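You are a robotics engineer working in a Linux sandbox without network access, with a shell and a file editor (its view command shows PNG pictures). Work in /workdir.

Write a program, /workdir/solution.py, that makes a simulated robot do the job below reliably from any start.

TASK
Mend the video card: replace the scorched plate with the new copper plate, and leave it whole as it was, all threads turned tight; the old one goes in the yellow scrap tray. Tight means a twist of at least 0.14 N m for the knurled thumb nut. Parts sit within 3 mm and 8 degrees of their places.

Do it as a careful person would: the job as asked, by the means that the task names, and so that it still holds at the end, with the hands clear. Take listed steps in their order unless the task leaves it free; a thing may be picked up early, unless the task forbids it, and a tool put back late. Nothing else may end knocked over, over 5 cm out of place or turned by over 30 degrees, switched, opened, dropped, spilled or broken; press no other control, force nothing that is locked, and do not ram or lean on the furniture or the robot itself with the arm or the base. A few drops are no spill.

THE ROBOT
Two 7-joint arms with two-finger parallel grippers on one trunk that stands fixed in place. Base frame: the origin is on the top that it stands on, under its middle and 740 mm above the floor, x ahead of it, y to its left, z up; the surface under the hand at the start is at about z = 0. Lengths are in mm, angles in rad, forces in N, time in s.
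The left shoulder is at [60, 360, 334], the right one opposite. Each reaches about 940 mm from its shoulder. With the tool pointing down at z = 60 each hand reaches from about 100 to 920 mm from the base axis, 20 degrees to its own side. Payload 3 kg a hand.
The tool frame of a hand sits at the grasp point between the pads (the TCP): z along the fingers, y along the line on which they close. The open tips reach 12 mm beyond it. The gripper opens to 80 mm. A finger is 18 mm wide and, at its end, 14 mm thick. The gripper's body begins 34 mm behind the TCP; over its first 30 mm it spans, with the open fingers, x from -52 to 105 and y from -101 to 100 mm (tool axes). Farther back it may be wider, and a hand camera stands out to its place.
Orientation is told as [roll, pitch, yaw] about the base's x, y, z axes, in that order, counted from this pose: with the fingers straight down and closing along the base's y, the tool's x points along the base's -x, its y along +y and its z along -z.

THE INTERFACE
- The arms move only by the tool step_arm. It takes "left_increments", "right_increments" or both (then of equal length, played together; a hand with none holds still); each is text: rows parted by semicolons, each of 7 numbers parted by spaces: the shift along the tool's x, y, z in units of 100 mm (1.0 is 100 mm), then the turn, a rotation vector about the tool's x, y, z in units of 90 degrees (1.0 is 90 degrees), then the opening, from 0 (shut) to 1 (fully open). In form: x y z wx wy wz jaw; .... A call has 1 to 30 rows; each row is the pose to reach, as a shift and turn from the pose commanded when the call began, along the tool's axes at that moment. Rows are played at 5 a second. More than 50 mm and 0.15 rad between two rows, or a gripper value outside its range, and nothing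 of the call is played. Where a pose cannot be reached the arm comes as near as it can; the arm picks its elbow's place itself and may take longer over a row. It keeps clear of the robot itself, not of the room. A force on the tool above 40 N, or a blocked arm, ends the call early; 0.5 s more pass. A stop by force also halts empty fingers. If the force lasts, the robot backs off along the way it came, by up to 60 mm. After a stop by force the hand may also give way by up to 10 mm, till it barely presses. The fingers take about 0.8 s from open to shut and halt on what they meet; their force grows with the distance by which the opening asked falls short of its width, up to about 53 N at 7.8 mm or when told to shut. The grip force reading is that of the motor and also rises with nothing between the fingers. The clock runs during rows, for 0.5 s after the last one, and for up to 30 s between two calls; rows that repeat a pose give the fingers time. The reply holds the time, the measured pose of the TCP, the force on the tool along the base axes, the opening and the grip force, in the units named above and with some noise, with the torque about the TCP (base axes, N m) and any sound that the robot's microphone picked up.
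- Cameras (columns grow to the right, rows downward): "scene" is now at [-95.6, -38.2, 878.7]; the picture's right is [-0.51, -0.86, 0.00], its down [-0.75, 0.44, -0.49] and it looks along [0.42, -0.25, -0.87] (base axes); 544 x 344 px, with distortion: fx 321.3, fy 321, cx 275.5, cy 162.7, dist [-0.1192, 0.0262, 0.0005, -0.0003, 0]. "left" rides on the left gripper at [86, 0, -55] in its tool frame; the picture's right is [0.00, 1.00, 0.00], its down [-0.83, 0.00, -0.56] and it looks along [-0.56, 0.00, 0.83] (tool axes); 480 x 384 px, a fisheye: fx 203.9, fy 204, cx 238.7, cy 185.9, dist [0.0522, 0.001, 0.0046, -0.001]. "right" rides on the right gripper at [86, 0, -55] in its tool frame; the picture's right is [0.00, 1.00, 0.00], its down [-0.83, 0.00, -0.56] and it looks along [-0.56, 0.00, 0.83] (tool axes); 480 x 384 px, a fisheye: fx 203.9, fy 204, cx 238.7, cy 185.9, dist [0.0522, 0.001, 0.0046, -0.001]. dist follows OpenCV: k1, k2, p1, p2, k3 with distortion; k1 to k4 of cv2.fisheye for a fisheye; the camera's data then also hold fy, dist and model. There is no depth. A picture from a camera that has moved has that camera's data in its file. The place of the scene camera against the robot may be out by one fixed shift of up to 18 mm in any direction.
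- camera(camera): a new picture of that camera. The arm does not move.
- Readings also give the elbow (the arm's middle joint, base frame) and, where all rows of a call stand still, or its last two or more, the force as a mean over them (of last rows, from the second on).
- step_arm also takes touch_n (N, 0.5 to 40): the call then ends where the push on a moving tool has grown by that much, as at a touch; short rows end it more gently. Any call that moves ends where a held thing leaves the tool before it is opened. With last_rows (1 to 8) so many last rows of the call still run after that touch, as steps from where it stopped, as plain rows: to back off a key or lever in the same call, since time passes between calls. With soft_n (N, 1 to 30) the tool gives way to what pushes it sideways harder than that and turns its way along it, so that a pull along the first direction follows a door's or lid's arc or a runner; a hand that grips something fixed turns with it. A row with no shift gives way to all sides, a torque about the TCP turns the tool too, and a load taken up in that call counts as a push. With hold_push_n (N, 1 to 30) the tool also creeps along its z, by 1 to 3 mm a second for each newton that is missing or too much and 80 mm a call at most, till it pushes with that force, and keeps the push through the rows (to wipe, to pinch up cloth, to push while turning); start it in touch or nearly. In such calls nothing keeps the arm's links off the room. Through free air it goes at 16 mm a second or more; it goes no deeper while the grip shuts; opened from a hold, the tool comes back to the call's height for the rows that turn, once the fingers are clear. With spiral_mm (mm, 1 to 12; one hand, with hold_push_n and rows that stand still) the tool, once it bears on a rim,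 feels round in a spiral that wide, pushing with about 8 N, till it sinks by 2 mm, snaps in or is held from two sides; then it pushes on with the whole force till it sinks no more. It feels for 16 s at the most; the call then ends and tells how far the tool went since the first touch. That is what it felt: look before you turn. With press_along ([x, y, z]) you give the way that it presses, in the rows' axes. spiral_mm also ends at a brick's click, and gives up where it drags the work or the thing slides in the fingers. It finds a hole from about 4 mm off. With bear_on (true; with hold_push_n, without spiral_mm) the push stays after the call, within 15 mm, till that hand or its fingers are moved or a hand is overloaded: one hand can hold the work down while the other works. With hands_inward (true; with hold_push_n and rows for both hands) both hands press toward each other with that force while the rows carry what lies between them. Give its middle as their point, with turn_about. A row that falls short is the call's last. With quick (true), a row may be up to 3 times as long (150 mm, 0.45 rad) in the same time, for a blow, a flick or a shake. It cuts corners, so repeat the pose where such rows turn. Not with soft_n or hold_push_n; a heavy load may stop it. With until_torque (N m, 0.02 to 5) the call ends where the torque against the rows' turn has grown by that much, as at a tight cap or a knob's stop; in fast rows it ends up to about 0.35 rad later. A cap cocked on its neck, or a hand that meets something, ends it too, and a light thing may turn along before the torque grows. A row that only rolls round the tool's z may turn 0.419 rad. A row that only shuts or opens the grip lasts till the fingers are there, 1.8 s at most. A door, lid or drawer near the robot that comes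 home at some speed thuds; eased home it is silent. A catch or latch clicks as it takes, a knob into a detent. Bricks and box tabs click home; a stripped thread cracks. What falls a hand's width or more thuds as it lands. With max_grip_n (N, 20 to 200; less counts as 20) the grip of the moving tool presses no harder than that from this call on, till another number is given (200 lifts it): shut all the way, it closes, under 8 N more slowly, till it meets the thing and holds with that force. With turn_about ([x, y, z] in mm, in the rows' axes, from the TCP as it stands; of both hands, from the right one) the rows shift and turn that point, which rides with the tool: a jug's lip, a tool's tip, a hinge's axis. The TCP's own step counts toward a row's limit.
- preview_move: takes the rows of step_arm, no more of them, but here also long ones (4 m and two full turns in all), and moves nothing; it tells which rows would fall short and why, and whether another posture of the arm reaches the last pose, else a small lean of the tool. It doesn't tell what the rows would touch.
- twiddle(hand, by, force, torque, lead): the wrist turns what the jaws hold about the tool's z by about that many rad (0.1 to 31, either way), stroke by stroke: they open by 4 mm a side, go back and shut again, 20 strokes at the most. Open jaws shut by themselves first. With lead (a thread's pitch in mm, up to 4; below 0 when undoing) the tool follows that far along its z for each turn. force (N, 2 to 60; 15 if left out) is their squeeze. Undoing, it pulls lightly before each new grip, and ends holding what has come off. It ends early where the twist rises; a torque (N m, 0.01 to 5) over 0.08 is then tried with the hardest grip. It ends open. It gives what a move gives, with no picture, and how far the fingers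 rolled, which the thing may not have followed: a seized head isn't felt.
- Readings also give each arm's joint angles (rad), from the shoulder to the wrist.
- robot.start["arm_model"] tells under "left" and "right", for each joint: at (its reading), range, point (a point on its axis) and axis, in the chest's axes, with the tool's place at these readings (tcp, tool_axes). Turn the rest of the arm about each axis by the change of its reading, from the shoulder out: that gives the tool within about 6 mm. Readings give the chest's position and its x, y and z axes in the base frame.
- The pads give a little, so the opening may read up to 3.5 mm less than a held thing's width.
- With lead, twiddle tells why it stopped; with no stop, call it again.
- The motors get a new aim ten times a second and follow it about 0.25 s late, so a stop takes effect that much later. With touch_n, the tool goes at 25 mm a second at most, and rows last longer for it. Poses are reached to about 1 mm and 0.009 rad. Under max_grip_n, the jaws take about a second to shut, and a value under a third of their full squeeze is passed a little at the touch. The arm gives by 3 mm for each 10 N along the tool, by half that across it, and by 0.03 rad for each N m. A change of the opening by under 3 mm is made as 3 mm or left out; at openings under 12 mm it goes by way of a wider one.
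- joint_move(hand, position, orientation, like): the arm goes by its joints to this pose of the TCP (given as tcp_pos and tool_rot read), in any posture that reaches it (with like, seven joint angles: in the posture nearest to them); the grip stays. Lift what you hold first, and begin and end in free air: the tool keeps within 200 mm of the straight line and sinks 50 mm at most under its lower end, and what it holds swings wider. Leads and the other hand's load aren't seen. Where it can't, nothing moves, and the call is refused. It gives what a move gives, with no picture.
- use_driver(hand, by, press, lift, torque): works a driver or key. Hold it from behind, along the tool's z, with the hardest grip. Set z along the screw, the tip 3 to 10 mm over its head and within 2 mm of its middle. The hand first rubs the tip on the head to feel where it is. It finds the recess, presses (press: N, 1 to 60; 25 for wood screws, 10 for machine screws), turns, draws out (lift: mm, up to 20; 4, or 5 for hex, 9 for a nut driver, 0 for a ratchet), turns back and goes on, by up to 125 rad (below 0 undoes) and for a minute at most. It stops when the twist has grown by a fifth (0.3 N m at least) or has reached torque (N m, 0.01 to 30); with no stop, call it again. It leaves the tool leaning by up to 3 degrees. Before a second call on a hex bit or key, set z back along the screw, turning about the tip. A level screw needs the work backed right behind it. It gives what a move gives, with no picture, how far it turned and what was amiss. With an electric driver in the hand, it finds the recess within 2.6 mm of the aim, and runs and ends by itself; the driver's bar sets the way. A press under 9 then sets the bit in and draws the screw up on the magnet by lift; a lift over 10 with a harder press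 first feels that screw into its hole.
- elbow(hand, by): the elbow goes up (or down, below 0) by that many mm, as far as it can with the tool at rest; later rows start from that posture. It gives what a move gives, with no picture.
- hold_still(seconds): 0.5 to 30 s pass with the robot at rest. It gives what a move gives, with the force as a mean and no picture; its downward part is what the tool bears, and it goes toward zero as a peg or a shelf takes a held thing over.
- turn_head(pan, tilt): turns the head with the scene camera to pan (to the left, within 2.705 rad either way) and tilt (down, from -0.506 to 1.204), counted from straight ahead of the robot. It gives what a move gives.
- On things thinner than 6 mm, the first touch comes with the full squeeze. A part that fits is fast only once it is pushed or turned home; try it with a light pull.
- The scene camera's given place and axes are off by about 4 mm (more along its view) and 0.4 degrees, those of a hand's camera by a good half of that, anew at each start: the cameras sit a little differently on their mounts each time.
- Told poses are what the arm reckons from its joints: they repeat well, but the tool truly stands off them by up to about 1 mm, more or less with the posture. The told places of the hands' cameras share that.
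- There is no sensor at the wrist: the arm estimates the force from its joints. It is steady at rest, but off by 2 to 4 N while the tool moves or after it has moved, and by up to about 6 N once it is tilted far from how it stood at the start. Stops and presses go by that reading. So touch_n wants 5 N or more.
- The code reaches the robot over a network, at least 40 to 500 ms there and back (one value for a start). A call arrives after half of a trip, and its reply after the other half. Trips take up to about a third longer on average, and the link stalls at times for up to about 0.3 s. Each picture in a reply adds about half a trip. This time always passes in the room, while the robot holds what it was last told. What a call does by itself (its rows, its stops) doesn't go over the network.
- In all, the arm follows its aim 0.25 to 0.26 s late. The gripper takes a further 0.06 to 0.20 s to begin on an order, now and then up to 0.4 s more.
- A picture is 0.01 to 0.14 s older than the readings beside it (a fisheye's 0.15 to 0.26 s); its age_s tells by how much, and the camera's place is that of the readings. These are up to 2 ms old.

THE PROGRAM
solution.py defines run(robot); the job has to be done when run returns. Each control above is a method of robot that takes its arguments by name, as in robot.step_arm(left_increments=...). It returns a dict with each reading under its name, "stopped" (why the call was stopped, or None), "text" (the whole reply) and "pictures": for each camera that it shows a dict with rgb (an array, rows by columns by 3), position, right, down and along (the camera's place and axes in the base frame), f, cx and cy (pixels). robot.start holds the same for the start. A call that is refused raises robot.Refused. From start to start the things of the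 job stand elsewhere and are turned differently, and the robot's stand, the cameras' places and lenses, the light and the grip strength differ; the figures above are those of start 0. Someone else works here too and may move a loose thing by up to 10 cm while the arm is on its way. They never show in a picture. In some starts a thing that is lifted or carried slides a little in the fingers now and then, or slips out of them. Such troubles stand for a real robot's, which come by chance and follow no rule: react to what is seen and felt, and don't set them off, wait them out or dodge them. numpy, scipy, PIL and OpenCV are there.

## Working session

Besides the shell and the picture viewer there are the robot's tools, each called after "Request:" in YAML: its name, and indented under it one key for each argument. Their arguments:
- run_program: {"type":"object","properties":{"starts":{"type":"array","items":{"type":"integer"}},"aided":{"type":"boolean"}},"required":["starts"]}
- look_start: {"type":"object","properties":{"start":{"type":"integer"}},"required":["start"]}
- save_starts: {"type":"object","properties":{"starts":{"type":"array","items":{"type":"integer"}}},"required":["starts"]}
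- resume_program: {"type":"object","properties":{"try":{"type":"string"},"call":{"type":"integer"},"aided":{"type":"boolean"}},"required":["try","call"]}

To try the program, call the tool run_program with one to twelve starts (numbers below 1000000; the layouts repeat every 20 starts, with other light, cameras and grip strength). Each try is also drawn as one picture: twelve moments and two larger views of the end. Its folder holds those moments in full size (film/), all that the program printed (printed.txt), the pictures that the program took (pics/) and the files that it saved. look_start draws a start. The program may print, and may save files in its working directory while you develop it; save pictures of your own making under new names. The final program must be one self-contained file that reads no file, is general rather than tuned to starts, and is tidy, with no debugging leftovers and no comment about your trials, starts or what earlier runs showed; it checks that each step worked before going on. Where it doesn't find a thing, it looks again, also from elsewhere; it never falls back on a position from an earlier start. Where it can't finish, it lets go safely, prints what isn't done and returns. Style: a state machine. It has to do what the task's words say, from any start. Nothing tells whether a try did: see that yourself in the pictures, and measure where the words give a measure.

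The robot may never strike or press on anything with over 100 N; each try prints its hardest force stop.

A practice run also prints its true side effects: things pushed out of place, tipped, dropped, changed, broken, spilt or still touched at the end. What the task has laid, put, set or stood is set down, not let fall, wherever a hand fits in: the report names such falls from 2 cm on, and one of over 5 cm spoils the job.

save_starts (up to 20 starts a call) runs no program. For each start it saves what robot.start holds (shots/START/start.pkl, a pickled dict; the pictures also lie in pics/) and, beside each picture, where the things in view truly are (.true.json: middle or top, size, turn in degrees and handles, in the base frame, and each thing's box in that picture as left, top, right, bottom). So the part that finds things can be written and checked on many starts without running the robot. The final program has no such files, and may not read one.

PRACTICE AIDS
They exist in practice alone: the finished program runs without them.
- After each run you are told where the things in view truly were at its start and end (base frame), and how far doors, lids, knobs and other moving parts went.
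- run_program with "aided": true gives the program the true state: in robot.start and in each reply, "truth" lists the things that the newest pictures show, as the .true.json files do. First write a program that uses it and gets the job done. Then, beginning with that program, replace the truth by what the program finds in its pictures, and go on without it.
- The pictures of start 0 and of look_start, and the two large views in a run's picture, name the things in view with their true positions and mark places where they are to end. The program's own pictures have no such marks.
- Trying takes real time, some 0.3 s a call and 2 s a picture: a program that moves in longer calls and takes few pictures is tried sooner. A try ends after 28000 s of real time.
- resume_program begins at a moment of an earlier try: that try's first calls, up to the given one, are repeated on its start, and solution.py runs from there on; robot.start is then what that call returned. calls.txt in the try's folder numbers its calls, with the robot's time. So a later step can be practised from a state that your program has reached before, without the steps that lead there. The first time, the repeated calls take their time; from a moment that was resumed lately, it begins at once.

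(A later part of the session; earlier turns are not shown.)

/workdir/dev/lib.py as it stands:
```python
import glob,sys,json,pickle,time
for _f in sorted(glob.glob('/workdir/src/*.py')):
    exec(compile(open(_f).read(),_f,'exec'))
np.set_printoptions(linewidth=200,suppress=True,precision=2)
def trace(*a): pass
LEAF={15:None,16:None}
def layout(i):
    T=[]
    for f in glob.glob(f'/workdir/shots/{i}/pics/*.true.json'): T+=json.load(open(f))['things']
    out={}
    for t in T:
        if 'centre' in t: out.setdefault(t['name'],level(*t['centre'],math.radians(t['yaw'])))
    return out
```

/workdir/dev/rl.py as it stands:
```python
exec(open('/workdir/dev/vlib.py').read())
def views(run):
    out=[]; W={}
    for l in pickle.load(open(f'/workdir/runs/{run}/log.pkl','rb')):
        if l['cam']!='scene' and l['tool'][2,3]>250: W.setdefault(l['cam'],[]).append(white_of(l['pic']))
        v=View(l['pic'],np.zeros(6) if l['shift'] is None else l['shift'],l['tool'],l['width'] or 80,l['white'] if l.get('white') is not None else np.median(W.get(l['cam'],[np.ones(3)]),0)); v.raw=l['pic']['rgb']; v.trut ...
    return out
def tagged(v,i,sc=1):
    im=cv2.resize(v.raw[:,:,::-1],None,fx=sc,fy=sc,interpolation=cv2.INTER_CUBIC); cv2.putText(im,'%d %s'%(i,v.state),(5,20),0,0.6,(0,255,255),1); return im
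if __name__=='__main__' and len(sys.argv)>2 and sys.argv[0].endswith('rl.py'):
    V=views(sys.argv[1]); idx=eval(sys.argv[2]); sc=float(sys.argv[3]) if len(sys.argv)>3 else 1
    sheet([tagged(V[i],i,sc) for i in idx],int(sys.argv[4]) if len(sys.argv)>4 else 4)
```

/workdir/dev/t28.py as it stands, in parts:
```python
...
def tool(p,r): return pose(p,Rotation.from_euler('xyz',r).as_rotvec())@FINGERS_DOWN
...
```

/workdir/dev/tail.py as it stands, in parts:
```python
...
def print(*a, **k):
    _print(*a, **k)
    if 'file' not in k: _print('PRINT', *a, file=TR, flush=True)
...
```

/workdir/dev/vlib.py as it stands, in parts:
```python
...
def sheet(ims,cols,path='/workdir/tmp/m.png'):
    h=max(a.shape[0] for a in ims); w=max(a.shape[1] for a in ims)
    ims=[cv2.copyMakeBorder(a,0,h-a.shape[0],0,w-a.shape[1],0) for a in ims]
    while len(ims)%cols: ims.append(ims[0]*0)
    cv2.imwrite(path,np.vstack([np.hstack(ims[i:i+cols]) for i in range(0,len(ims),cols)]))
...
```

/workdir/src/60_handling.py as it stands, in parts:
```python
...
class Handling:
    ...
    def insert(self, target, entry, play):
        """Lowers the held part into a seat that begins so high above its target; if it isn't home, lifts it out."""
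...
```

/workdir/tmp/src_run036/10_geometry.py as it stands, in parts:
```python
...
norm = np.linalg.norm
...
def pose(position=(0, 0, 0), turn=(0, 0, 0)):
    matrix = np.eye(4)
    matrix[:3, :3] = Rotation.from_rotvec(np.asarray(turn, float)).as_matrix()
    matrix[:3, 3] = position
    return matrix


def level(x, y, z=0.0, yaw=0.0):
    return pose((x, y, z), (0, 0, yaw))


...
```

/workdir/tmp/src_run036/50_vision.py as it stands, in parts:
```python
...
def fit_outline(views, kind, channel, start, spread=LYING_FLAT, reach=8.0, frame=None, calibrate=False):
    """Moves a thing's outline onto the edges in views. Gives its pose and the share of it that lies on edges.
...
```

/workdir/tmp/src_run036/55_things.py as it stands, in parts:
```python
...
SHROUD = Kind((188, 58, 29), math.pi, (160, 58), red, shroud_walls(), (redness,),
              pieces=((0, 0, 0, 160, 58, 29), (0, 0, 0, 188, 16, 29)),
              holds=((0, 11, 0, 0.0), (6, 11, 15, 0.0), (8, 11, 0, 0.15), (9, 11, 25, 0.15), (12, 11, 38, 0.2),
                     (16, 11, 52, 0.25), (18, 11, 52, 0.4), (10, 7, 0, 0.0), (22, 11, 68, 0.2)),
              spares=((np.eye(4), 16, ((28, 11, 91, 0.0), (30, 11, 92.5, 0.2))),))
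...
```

View /workdir/tmp/m.png

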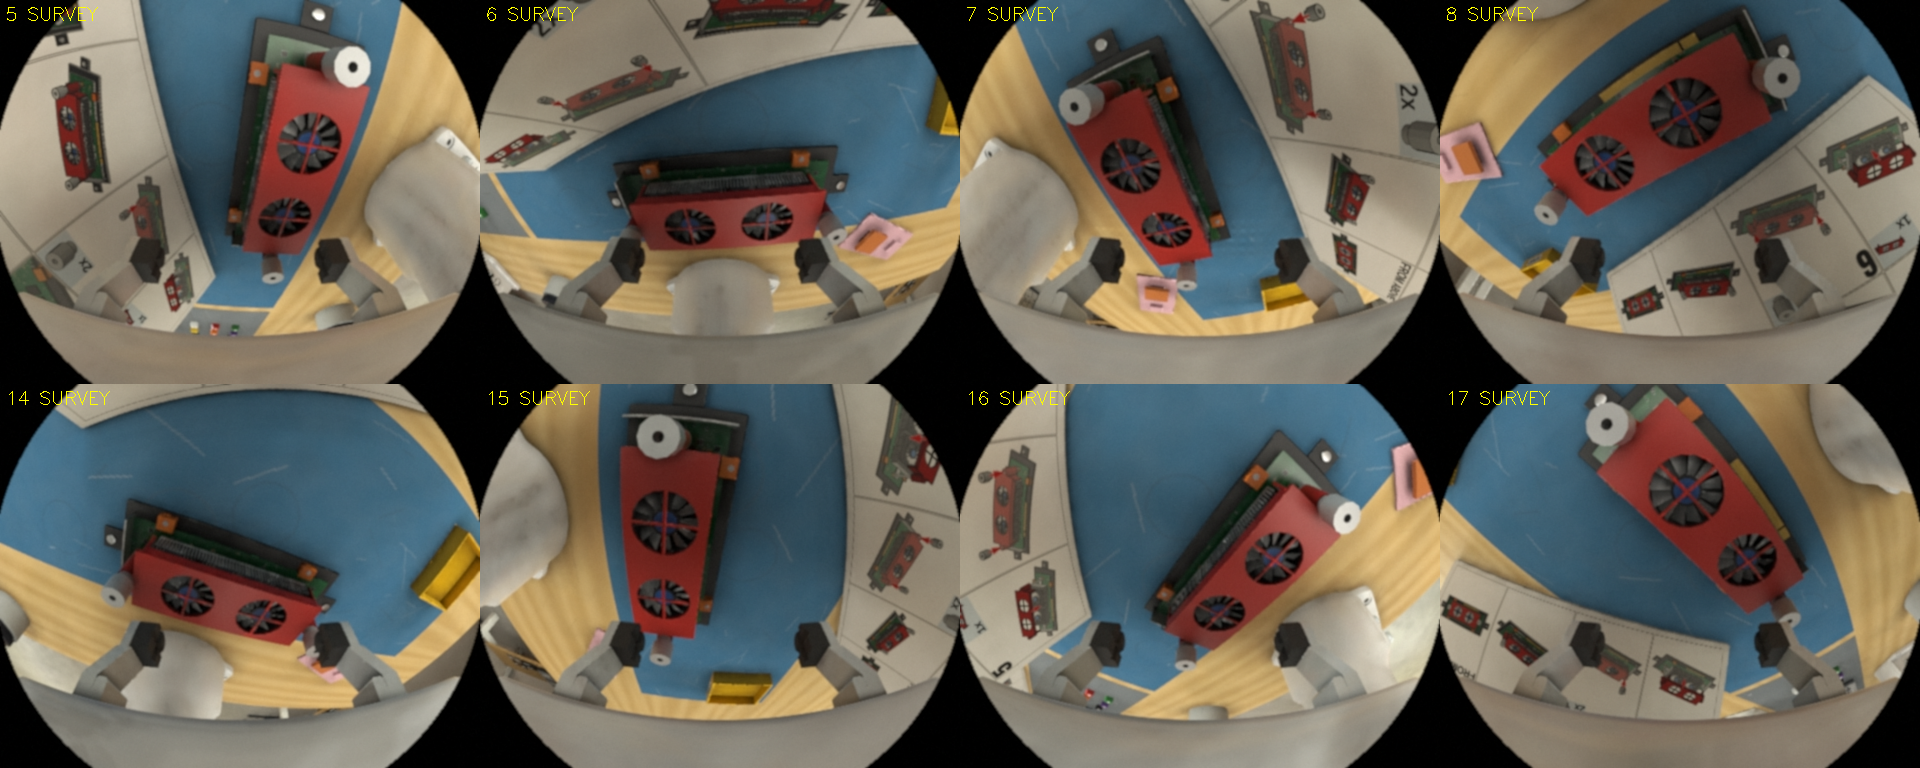

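```bash
cd /workdir && cat dev/vlib.py | head -30; cat > dev/cal1.py <<'EOF'
exec(open('/workdir/dev/rl.py').read().split("if __name__")[0])
import re,glob
def truth_of(v,name): return [t for t in v.truth if name in t['name']]
def case(run):
    V=views(run); S=[v for v in V if v.state=='SURVEY' and v.tool is not None]
    low=[i for i,v in enumerate(S) if v.tool[2,3]<250]; k=len(S)-1
    near=[]
    while S[k].tool[2,3]<250: near.insert(0,S[k]); k-=1
    far=[S[k]]; k-=1
    while k>=0 and len(far)<4 and np.linalg.norm(S[k].tool[:3,3]-far[0].tool[:3,3])<8: far.insert(0,S[k]); k-=1
    t=[t for v in near+far for t in truth_of(v,'shroud')][0]
    return V,far,near,level(*t['centre'][:2],52,np.radians(t['yaw']))
if __name__=='__main__':
  for run in sys.argv[1:]:
    V,far,near,T=case(run)
    for ang,tr in ((0.001,3),(0.002,3),(0.004,3),(0.01,3),(0.03,5)):
        LENS_SPREAD=(tr,tr,tr,ang,ang,ang)
        p,q,s=fit_outline(far+near,SHROUD,redness,T@level(1,1),calibrate=True)
        p2,q2,_=fit_outline(near,SHROUD,redness,p,reach=4.0)
        print(run,ang,'q%.2f'%q,(p[:2,3]-T[:2,3]).round(1),'near q%.2f'%q2,(p2[:2,3]-T[:2,3]).round(1),(s*[1,1,1,1e3,1e3,1e3]).round(1))
EOF
export OMP_NUM_THREADS=1; python3 dev/cal1.py 040_start113 040_start122 040_start57 040_start54 040_start106
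```

```text
exec(open('/workdir/dev/lib.py').read())
def mount():
    s=pickle.load(open('/workdir/shots/0/start.pkl','rb'))
    t=pose(s['right_tcp_pos'],Rotation.from_euler('xyz',s['right_tool_rot']).as_rotvec())@FINGERS_DOWN
    return inv(t)@View(s['pictures']['right']).told
MOUNT=mount()
def load(run,width=80):
    out=[]
    for l in pickle.load(open(f'/workdir/runs/{run}/log.pkl','rb')):
        p=l[2]['pictures'][l[1]]; v=View(p,width=width)
        if l[1]!='scene': v.tool=v.told@inv(MOUNT)
        v.tag=l[0]; v.raw=p['rgb']; tr=l[2].get('truth'); v.truth=tr if tr is None or isinstance(tr,list) else tr['things']
        out.append(v)
    return out
def draw(v,kind,place,sc=2,col=(0,255,0),im=None):
    if im is None: im=cv2.resize(v.raw[:,:,::-1],None,fx=sc,fy=sc,interpolation=cv2.INTER_CUBIC)
    pts=outline_seen(kind,place,v)[0]
    for p in v.project(carry(place,pts)): cv2.circle(im,tuple(np.round(((p+0.5)*sc-0.5)*8).astype(int)),8,col,-1,cv2.LINE_AA,3)
    return im
def sheet(ims,cols,path='/workdir/tmp/m.png'):
    h=max(a.shape[0] for a in ims); w=max(a.shape[1] for a in ims)
    ims=[cv2.copyMakeBorder(a,0,h-a.shape[0],0,w-a.shape[1],0) for a in ims]
    while len(ims)%cols: ims.append(ims[0]*0)
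    cv2.imwrite(path,np.vstack([np.hstack(ims[i:i+cols]) for i in range(0,len(ims),cols)]))
def rep(m): return np.r_[m[:3,3],np.degrees(turn_of(m))].round(2)
040_start113 0.001 q0.88 [-0.2  2.2] near q0.93 [-0.3  2.1] [-0.5  2.2  4.5  0.7  1.7 -0.7]
040_start113 0.002 q0.90 [-0.1  2.1] near q0.91 [-0.3  1.9] [-0.9  2.4  4.6  1.7  4.2 -3.6]
040_start113 0.004 q0.89 [-0.2  1.7] near q0.93 [-0.2  1.6] [ -1.6   2.4   4.5   1.6   9.1 -11.4]
040_start113 0.01 q0.90 [-0.2  1.2] near q0.93 [-0.2  1. ] [ -2.5   2.3   4.3   1.2  15.3 -21.2]
040_start113 0.03 q0.91 [-0.2  1. ] near q0.94 [-0.2  0.8] [ -2.8   2.4   4.3   1.2  17.4 -24.7]
040_start122 0.001 q0.95 [ 1.8 -1.1] near q0.90 [ 1.6 -1.3] [ 2.8 -0.8 -2.5 -1.8 -0.4  0.5]
040_start122 0.002 q0.97 [ 1.7 -1. ] near q0.96 [ 1.6 -1.2] [ 2.8 -1.  -2.8 -2.9 -1.3  2.3]
040_start122 0.004 q0.97 [ 1.7 -1. ] near q0.97 [ 1.5 -1.1] [ 3.4 -1.1 -2.9 -3.5 -5.1  8.4]
040_start122 0.01 q0.98 [ 1.5 -0.8] near q0.99 [ 1.4 -1.1] [  5.2  -1.1  -2.8  -3.8 -18.4  29.2]
040_start122 0.03 q0.99 [ 1.4 -0.7] near q0.99 [ 1.4 -1. ] [  7.   -1.   -2.7  -3.8 -31.1  48.6]
040_start57 0.001 q0.97 [1.8 0.3] near q0.96 [1.8 0.3] [-1.6  3.9 -0.1 -2.3  1.1  0.1]
040_start57 0.002 q0.98 [1.8 0.3] near q0.96 [1.8 0.2] [-1.7  3.8 -0.1 -2.7  1.8 -0.6]
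040_start57 0.004 q0.98 [1.8 0.2] near q0.97 [1.8 0.2] [-1.8  3.8 -0.1 -2.8  2.6 -1.6]
040_start57 0.01 q0.98 [1.8 0.2] near q0.97 [1.8 0.1] [-1.9  3.8 -0.1 -2.8  3.2 -2.5]
040_start57 0.03 q0.97 [1.8 0.1] near q0.97 [1.8 0.1] [-2.   3.8 -0.1 -2.8  3.3 -2.7]
040_start54 0.001 q0.96 [-1.8  0.2] near q0.96 [-1.9  0.3] [-0.8  2.2 -2.4  0.3  0.6  2.2]
040_start54 0.002 q0.97 [-1.8  0.4] near q0.96 [-1.9  0.4] [-0.6  2.1 -2.4  0.  -1.   5.7]
040_start54 0.004 q0.97 [-1.8  0.7] near q0.97 [-1.9  0.8] [ 0.1  1.9 -2.5 -0.9 -5.6 13. ]
040_start54 0.01 q0.97 [-1.9  1.1] near q0.97 [-1.9  1.2] [  0.9   1.8  -2.6  -2.  -11.   20.9]
040_start54 0.03 q0.97 [-1.9  1.2] near q0.96 [-1.9  1.3] [  1.1   1.7  -2.6  -2.3 -12.7  23.4]
040_start106 0.001 q0.97 [0.6 0.9] near q0.97 [0.6 0.9] [-2.4  1.6  4.4 -1.2 -0.1 -0. ]
040_start106 0.002 q0.97 [0.6 0.9] near q0.98 [0.6 0.9] [-2.3  1.6  4.4 -1.5 -0.1  0. ]
040_start106 0.004 q0.97 [0.6 0.9] near q0.97 [0.6 0.9] [-2.3  1.6  4.4 -1.6 -0.3  0.3]
040_start106 0.01 q0.97 [0.6 0.9] near q0.98 [0.6 0.9] [-2.2  1.6  4.4 -1.6 -1.2  1.6]
040_start106 0.03 q0.97 [0.6 0.9] near q0.97 [0.6 0.9] [-2.   1.6  4.4 -1.6 -2.7  3.8]
```

```bash
cd /workdir && cat > dev/p1.py <<'EOF'
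exec(open('/workdir/dev/rl.py').read().split("if __name__")[0])
ims=[]
for run,idx in (('040_start113',[57,58]),('040_start122',None),('040_start135',None),('040_start106',None),('040_start125',None)):
    V=views(run)
    if idx is None: idx=[[i for i,v in enumerate(V) if v.state=='FIT_NEW_PLATE'][2]]
    ims+=[tagged(V[i],i,1.3) for i in idx]
sheet(ims,3)
EOF
python3 dev/p1.py
```

```text
(no output)
```

View /workdir/tmp/m.png

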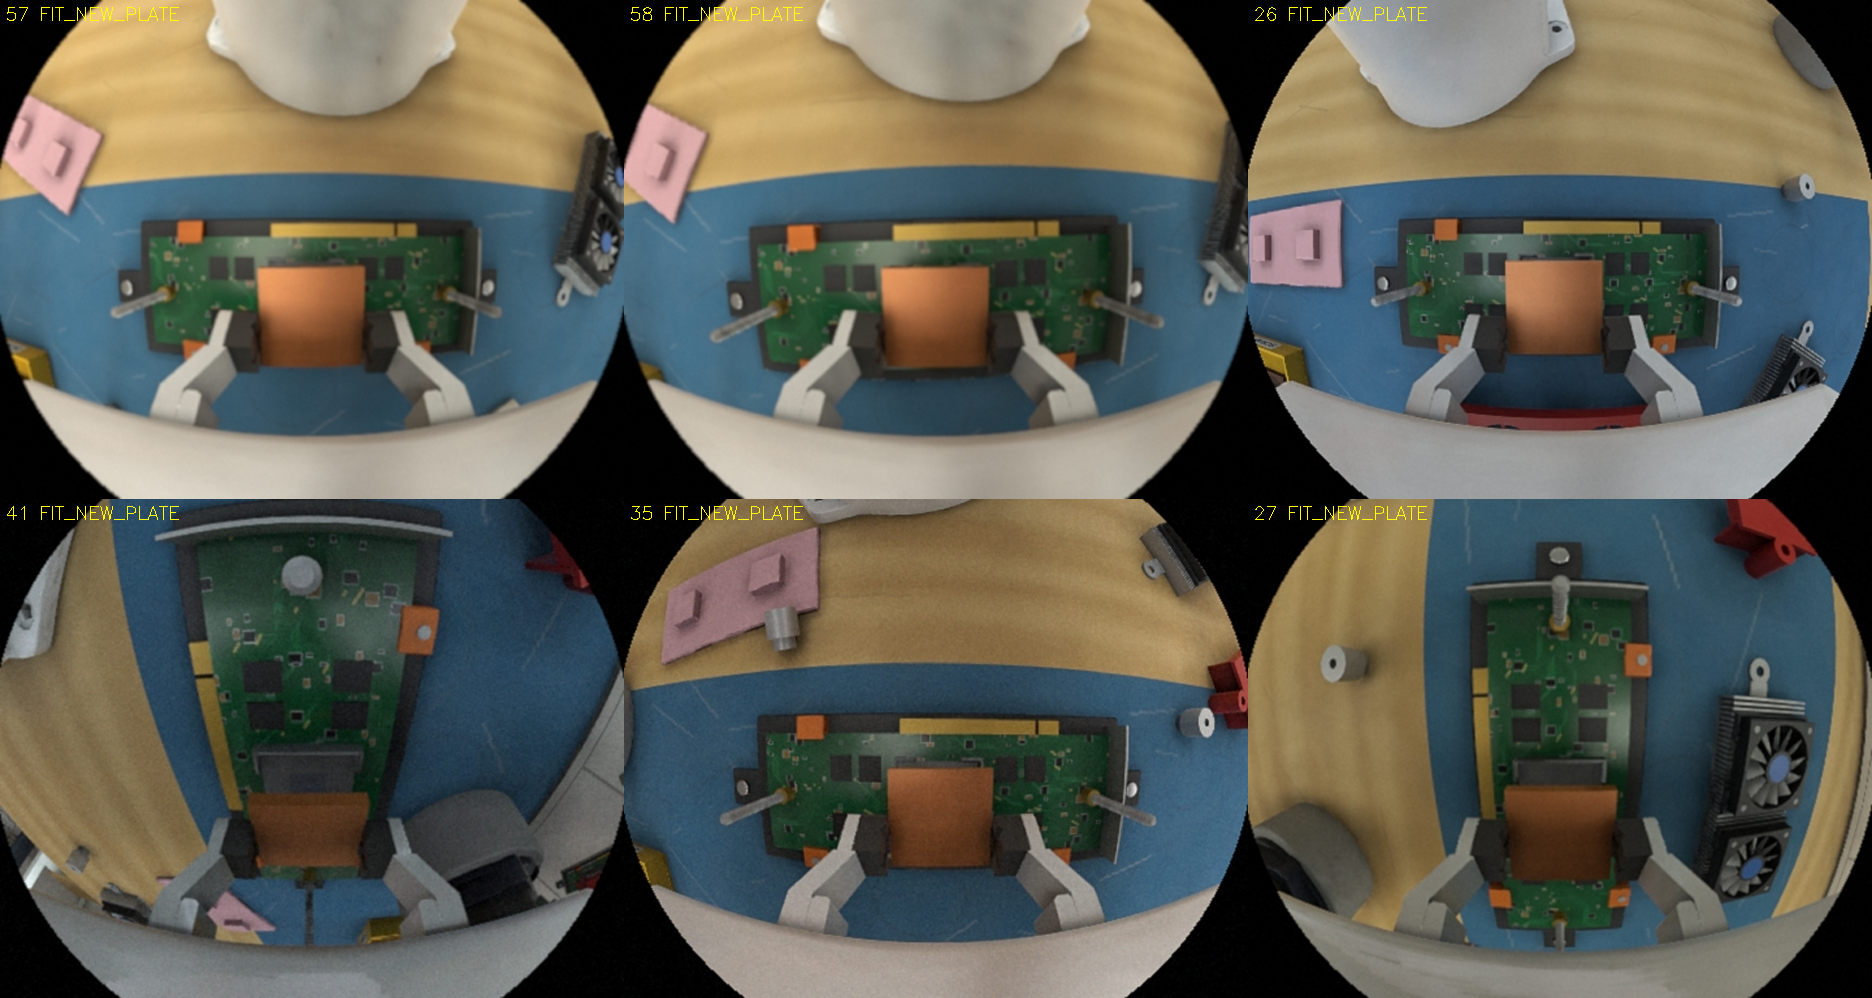

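```bash
cd /workdir && cat > dev/cal2.py <<'EOF'
exec(open('/workdir/dev/cal1.py').read().split("if __name__=='__main__':\n  for")[0])
for run in sys.argv[1:]:
    V,far,near,T=case(run)
    LENS_SPREAD=(3,3,3,.002,.002,.002)
    p,q,s=fit_outline(far+near,SHROUD,redness,T@level(1,1),calibrate=True)
    o=[run[4:]]
    for nm,g in (('far',far),('near',near)):
        p2,q2,_=fit_outline(g,SHROUD,redness,p,reach=4.0); o+=[nm,(p2[:2,3]-T[:2,3]).round(1)]
    p2,q2,s2=fit_outline(near,SHROUD,redness,p,(30,30,1e-3,.05,.05,.5),reach=4.0,calibrate=True)
    up=p2[:3,2]; tcp=near[0].tool[:3,3]
    R=pose(turn=np.cross(up,(0,0,1))); fixed=(level(*tcp)@R@level(*-tcp)@p2)
    print(*o,'| tilt free q%.2f'%q2,(p2[:2,3]-T[:2,3]).round(1),'up',(up[:2]*1e3).round(1),'levelled',(fixed[:2,3]-T[:2,3]).round(1),'lens',(s*[1,1,1,1e3,1e3,1e3]).round(1)[:3],(s2*[1,1,1,1e3,1e3,1e3]).round(1))
EOF
export OMP_NUM_THREADS=1; python3 dev/cal2.py $(ls runs | grep ^040) $(ls runs | grep ^039 | grep -E "109|118|119|131|139")
```

```text
start106 far [0.6 1. ] near [0.6 0.9] | tilt free q0.97 [0.6 0.9] up [-1.8  2.3] levelled [0.5 1.1] lens [-2.3  1.6  4.4] [-2.2  1.3  4.4 -3.7 -1.1 -0.7]
start107 far [0.  0.6] near [-0.1  0.4] | tilt free q0.92 [-0.1  0.4] up [-0.3 -0.1] levelled [-0.1  0.4] lens [-0.   1.7  2.7] [-0.1  1.1  2.8 -1.3  1.5  1. ]
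start111 far [1.  0.6] near [1.3 0.7] | tilt free q0.96 [1.3 0.8] up [-0.6 -0.2] levelled [1.3 0.8] lens [-2.1  0.9  0. ] [-1.5  0.7  0.1 -0.3  1.5  1.1]
start113 far [0.4 4. ] near [-0.3  1.9] | tilt free q0.97 [-0.4  1.8] up [-1.6 -0.8] levelled [-0.5  1.7] lens [-0.9  2.4  4.6] [-0.5  1.4  4.  -3.9  1.2  0.7]
start122 far [ 2.1 -0.9] near [ 1.6 -1.2] | tilt free q0.98 [ 1.2 -1.2] up [-9.1 -0.2] levelled [ 0.6 -1.2] lens [ 2.8 -1.  -2.8] [ 2.1 -1.  -2.7 -3.   0.7  0.4]
start124 far [0.7 0.2] near [0.6 0.3] | tilt free q0.99 [0.6 0.3] up [-2.4  3.5] levelled [0.4 0.5] lens [-0.9  2.5 -2.2] [-0.9  2.  -2.2 -5.2 -0.3 -0.1]
start125 far [-0.1  0.6] near [0.9 1.1] | tilt free q0.99 [0.9 1.1] up [-2.1  0.4] levelled [0.7 1.1] lens [-1.5  1.1  6.6] [-0.8  0.6  6.6 -3.1  0.8  0.5]
start130 far [-0.2  0.5] near [-0.1  0.9] | tilt free q0.98 [-0.3  1. ] up [-13.4   2.4] levelled [-1.2  1.1] lens [-2.2  0.6 -2.2] [-2.4  0.9 -2.  -1.2 -0.2 -0. ]
start135 far [-1.4 -0.7] near [-1.5 -1. ] | tilt free q0.96 [-1.7 -1.3] up [-1.3 -8. ] levelled [-1.8 -1.8] lens [ 0.5 -0.9  4.2] [ 1.1 -0.5  4.1 -3.1  0.5  0.3]
start136 far [ 1.5 -0.2] near [ 1.9 -0.4] | tilt free q0.98 [ 2.  -0.3] up [ 4.1 -1. ] levelled [ 2.2 -0.4] lens [-1.8  0.6 -5.3] [-2.1  0.1 -5.1 -3.5 -1.2 -0.7]
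start54 far [-1.4  0.3] near [-1.9  0.4] | tilt free q0.96 [-2.   0.2] up [-5.4  1.3] levelled [-2.3  0.3] lens [-0.6  2.1 -2.4] [-0.9  1.6 -2.6 -3.5  0.5  0.4]
start57 far [1.7 0.3] near [1.8 0.2] | tilt free q0.95 [1.7 0.2] up [-8.7 -1.3] levelled [1.2 0.1] lens [-1.7  3.8 -0.1] [-1.4  3.6 -0.  -4.4 -0.4 -0.2]
start109 far [2.6 2. ] near [0.7 0.3] | tilt free q0.99 [0.6 0.3] up [-6.   2.4] levelled [0.2 0.5] lens [ 0.9 -1.5  0.8] [ 1.3 -1.6  0.8 -4.   0.6  0.3]
start118 far [ 0.4 -1.6] near [ 0.2 -1.2] | tilt free q0.95 [ 0.1 -1.4] up [-18.2   0.1] levelled [-1.1 -1.4] lens [-0.3  0.8  4.4] [-0.5  0.4  4.2 -5.2  0.3  0.2]
start119 far [ 0.9 -0.7] near [ 0.8 -0.8] | tilt free q0.98 [ 0.8 -0.8] up [-3.8  0.4] levelled [ 0.5 -0.7] lens [ 1.3  0.5 -1.9] [ 1.5  0.1 -1.8 -1.6  0.7  0.5]
start131 far [-0.2  0.7] near [-0.3  1. ] | tilt free q0.97 [-0.3  0.9] up [-9.8 -0.3] levelled [-1.   0.9] lens [-0.4  0.7 -0. ] [-0.2  0.4  0.3 -5.4  1.   0.7]
start139 far [0.2 0.3] near [0.2 0.4] | tilt free q0.98 [0.2 0.4] up [-0.9  1.8] levelled [0.1 0.5] lens [-1.7  3.4  2.6] [-1.4  3.2  2.7 -2.2 -0.   0. ]
```

```bash
cd /workdir && wc -l src/* && cat src/40_arm*
```

```text
   112 src/10_geometry.py
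   157 src/20_kinematics.py
   294 src/30_planner.py
   205 src/40_arm.py
   274 src/50_vision.py
   298 src/55_things.py
   393 src/60_handling.py
   505 src/70_job.py
  2238 total
# ----------------------------------------------------------------------------- moving an arm

REST = np.array([-1.2, -0.15, 0.0, 1.9, 0.0, 1.8, -0.8])
ROLL_STEP = 0.4
TURN_STEP = 0.14
HOP = 0.4
SOFT_GRIP = 20
FULL_GRIP = 200
GIVE_PER_NEWTON = 0.15
GIVE_PER_TWIST = 0.03


class Trouble(Exception):
    """A step did not work out; the job looks again and tries anew."""


class NoWay(Trouble):
    """The arm can't get to where it is needed."""


class Bumped(Trouble):
    """The arm has met something on a way that seemed free."""


def rows_text(start, rows):
    """(pose, opening) rows as the robot takes them, with turns that count on past a half turn."""
    lines, before = [], np.zeros(3)
    for tool, jaw in rows:
        step = inv(start) @ tool
        turn = turn_of(step)
        axis = turn / max(norm(turn), 1e-9)
        before = min((turn, turn - 2 * math.pi * axis), key=lambda choice: norm(choice - before))
        lines.append(' '.join('%.5f' % value for value in (*step[:3, 3] / 100, *before / (math.pi / 2), jaw)))
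    return '; '.join(lines)


def rolled(tool, angle, rise=0.0):
    """Close poses that turn the tool clockwise about the upright through its grasp point while it rises."""
    axis, step = (np.array([0.0, 0.0, 1.0]), ROLL_STEP) if tilt_of(tool) < 0.05 else (-tool[2, :3], TURN_STEP)
    count = math.ceil(abs(angle) / step)
    return [shifted(tool @ pose(turn=axis * angle * i / count), z=rise * i / count) for i in range(1, count + 1)]


class Arm:
    """One arm: its readings, the pose it was last told, its camera and its moves."""

    def __init__(self, robot, hand, room):
        self.robot, self.hand, self.room = robot, hand, room
        self.take(robot.start)
        self.aim = self.tool.copy()
        self.jaw = min(1.0, self.width / 80)
        self.lens_shift, self.calibrated = np.zeros(6), False
        self.whites = [white_of(robot.start['pictures'][hand])]

    def take(self, reply):
        def reading(name):
            return np.array(reply[f'{self.hand}_{name}'], float)

        self.stopped = reply['stopped']
        self.tool = pose(reading('tcp_pos'), Rotation.from_euler('xyz', reading('tool_rot')).as_rotvec()) @ FINGERS_DOWN
        self.force = reading('mean force' if f'{self.hand}_mean force' in reply else 'force')
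        self.twist = reading('moment')[2]
        self.width = float(reading('grip_width'))
        self.joints = self.room.joints[self.hand] = reading('joint angles')

    def look(self):
        picture = self.robot.camera(camera=self.hand)['pictures'][self.hand]
        if self.tool[2, 3] > UNSEEN_HEIGHT:
            self.whites.append(white_of(picture))
        return View(picture, self.lens_shift, self.tool, self.width, np.median(self.whites, 0))

    def play(self, rows, **options):
        """Plays (pose, opening) rows; tells whether the arm got to the last one."""
        for first in range(0, len(rows), 30):
            part = rows[first:first + 30]
            self.take(self.robot.step_arm(**{self.hand + '_increments': rows_text(self.aim, part)}, **options))
            self.aim, self.jaw = part[-1]
            distance, angle = gap(self.aim, self.tool)
            if self.stopped or distance > 6 or angle > 0.06:
                self.aim = self.tool.copy()
                return False
        return True

    def move(self, *path, speed=120.0, jaw=None, rest=0, **options):
        jaw = self.jaw if jaw is None else jaw
        tools = densify([self.aim, *path], speed / 5, TURN_STEP)
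        return self.play([(tool, jaw) for tool in tools + tools[-1:] * rest], **options)

    def set_jaw(self, width, **options):
        return self.play([(self.aim, min(1.0, width / 80))] * 3, **options)

    def shut(self):
        """Shuts the fingers, softly at first: if one of them meets a fixed thing early, the arm has time to give."""
        return self.set_jaw(0, max_grip_n=SOFT_GRIP) and self.set_jaw(0, max_grip_n=FULL_GRIP)

    def settle(self, target, lever=10.0, close=0.35):
        """Corrects the aim till the tool stands at a pose that it is near, coming down on it each time."""
        for _ in range(5):
            miss = inv(self.tool) @ target
            ends = np.array([(-lever, 0, 0), (lever, 0, 0)])
            if norm((carry(miss, ends) - ends) * (1, 1, 0.6), axis=-1).max() < close:
                return
            aim = self.aim @ blend(np.eye(4), miss, 0.65)
            if not self.move(shifted(aim, z=4), aim, speed=40, rest=1):
                raise Trouble('the hand did not get to its place')

    def lower(self, depth, force=5.0, free=0.0):
        """Goes straight down till it touches, slowly after the stretch that should be free; tells whether it did."""
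        for stretch, speed in ((free, 16), (depth - max(free, 0.0), 8)):
            if stretch > 0:
                self.move(shifted(self.aim, z=-stretch), speed=speed, touch_n=force)
                if self.stopped:
                    return True
        return False

    def feel_round(self, radius, force=5.0):
        """Bears down and feels round in a spiral for the opening that the held thing fits."""
        down = self.aim[2, :3] * -1
        self.play([(self.aim, self.jaw)] * 3, hold_push_n=force, spiral_mm=radius, press_along=down.tolist())
        self.aim = self.tool.copy()

    def give_way(self):
        """Eases a strain on the tool by going where it is pushed and twisted."""
        for _ in range(3):
            x, y = self.tool[:2, 3]
            turned = level(x, y, 0, GIVE_PER_TWIST * self.twist) @ shifted(self.tool, -x, -y)
            self.move(shifted(turned, *GIVE_PER_NEWTON * self.force[:2]), rest=2)
            self.aim = self.tool.copy()

    def hover(self, tool, rise, **options):
        """Goes up or down to a height over a pose."""
        now = self.aim[2, 3] - tool[2, 3]
        rises = np.linspace(now, rise, 2 + int(abs(rise - now) / 22))[1:]
        return self.move(*(raised(self.hand, tool, height) for height in rises), **options)

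    def rise(self, height=TRAVEL_HEIGHT, **options):
        if self.aim[2, 3] < height - 1:
            self.hover(self.aim, height - self.aim[2, 3], **options)

    def can_follow(self, path):
        rows = densify([self.aim, *path], 400, 1.5)
        if len(rows) > 30:
            rows = rows[:3] + rows[3:-3:math.ceil((len(rows) - 6) / 24)] + rows[-3:]
        text = rows_text(self.aim, [(tool, self.jaw) for tool in rows])
        return 'would fall short' not in self.robot.preview_move(**{self.hand + '_increments': text})['text']

    def hop(self, joints):
        tool = tool_pose(self.hand, joints)
        angles = Rotation.from_matrix((tool @ FINGERS_DOWN)[:3, :3]).as_euler('xyz')
        try:
            self.take(self.robot.joint_move(hand=self.hand, position=tool[:3, 3].tolist(),
                                            orientation=angles.tolist(), like=joints.tolist()))
        except self.robot.Refused:
            return False
        arrived = not self.stopped and gap(tool, self.tool)[0] < 6
        self.aim = tool if arrived else self.tool.copy()
        if self.stopped:
            raise Bumped('the arm met something on its way')
        return arrived and norm(np.subtract(*link_frames([joints, self.joints])[0]), axis=-1).max() < 35

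    def travel(self, goal, seeds=(0, 1, 2)):
        """Goes to a posture through free air, in hops short enough to keep to the route; tells whether it got there."""
        for seed in seeds:
            route = self.room.route(self.hand, self.joints, goal, seed)
            if route is None:
                continue
            hops = []
            for a, b in zip([self.joints] + route, route):
                count = max(1, math.ceil(np.abs((b - a) * JOINT_WEIGHTS).max() / HOP))
                hops += [a + (b - a) * i / count for i in range(1, count + 1)]
            if all(self.hop(joints) for joints in hops):
                return True
        return False

    def stand_by(self):
        self.rise()
        return self.travel(REST)

    def get_ready(self, options, wanted=6):
        """Travels to the start of the best (cost, path, detail) option that it can follow; gives the detail.

        After one that fails it tries those in other postures first, and narrow routes last.
        """
        self.rise()
        plans, unreached = self.room.plans(self.hand, options, wanted), []
        for _ in range(min(6, len(plans))):
            posture, path, detail = plans.pop(0)
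            if not self.travel(posture, seeds=(0, 1)):
                unreached.append((posture, path, detail))
            elif self.can_follow(path):
                return detail
            plans.sort(key=lambda plan: np.abs((plan[0] - posture) * JOINT_WEIGHTS).max() < 0.5)
        for posture, path, detail in unreached:
            if self.travel(posture, seeds=(2,)) and self.can_follow(path):
                return detail
        raise NoWay('the arm found no way')

    def way_on(self, options):
        """The detail of the best option that the arm can follow as it stands."""
        for _, path, detail in self.room.plans(self.hand, options, 3, from_here=True)[:8]:
            if self.can_follow(path):
                return detail
        raise NoWay('the arm found no way on')
```

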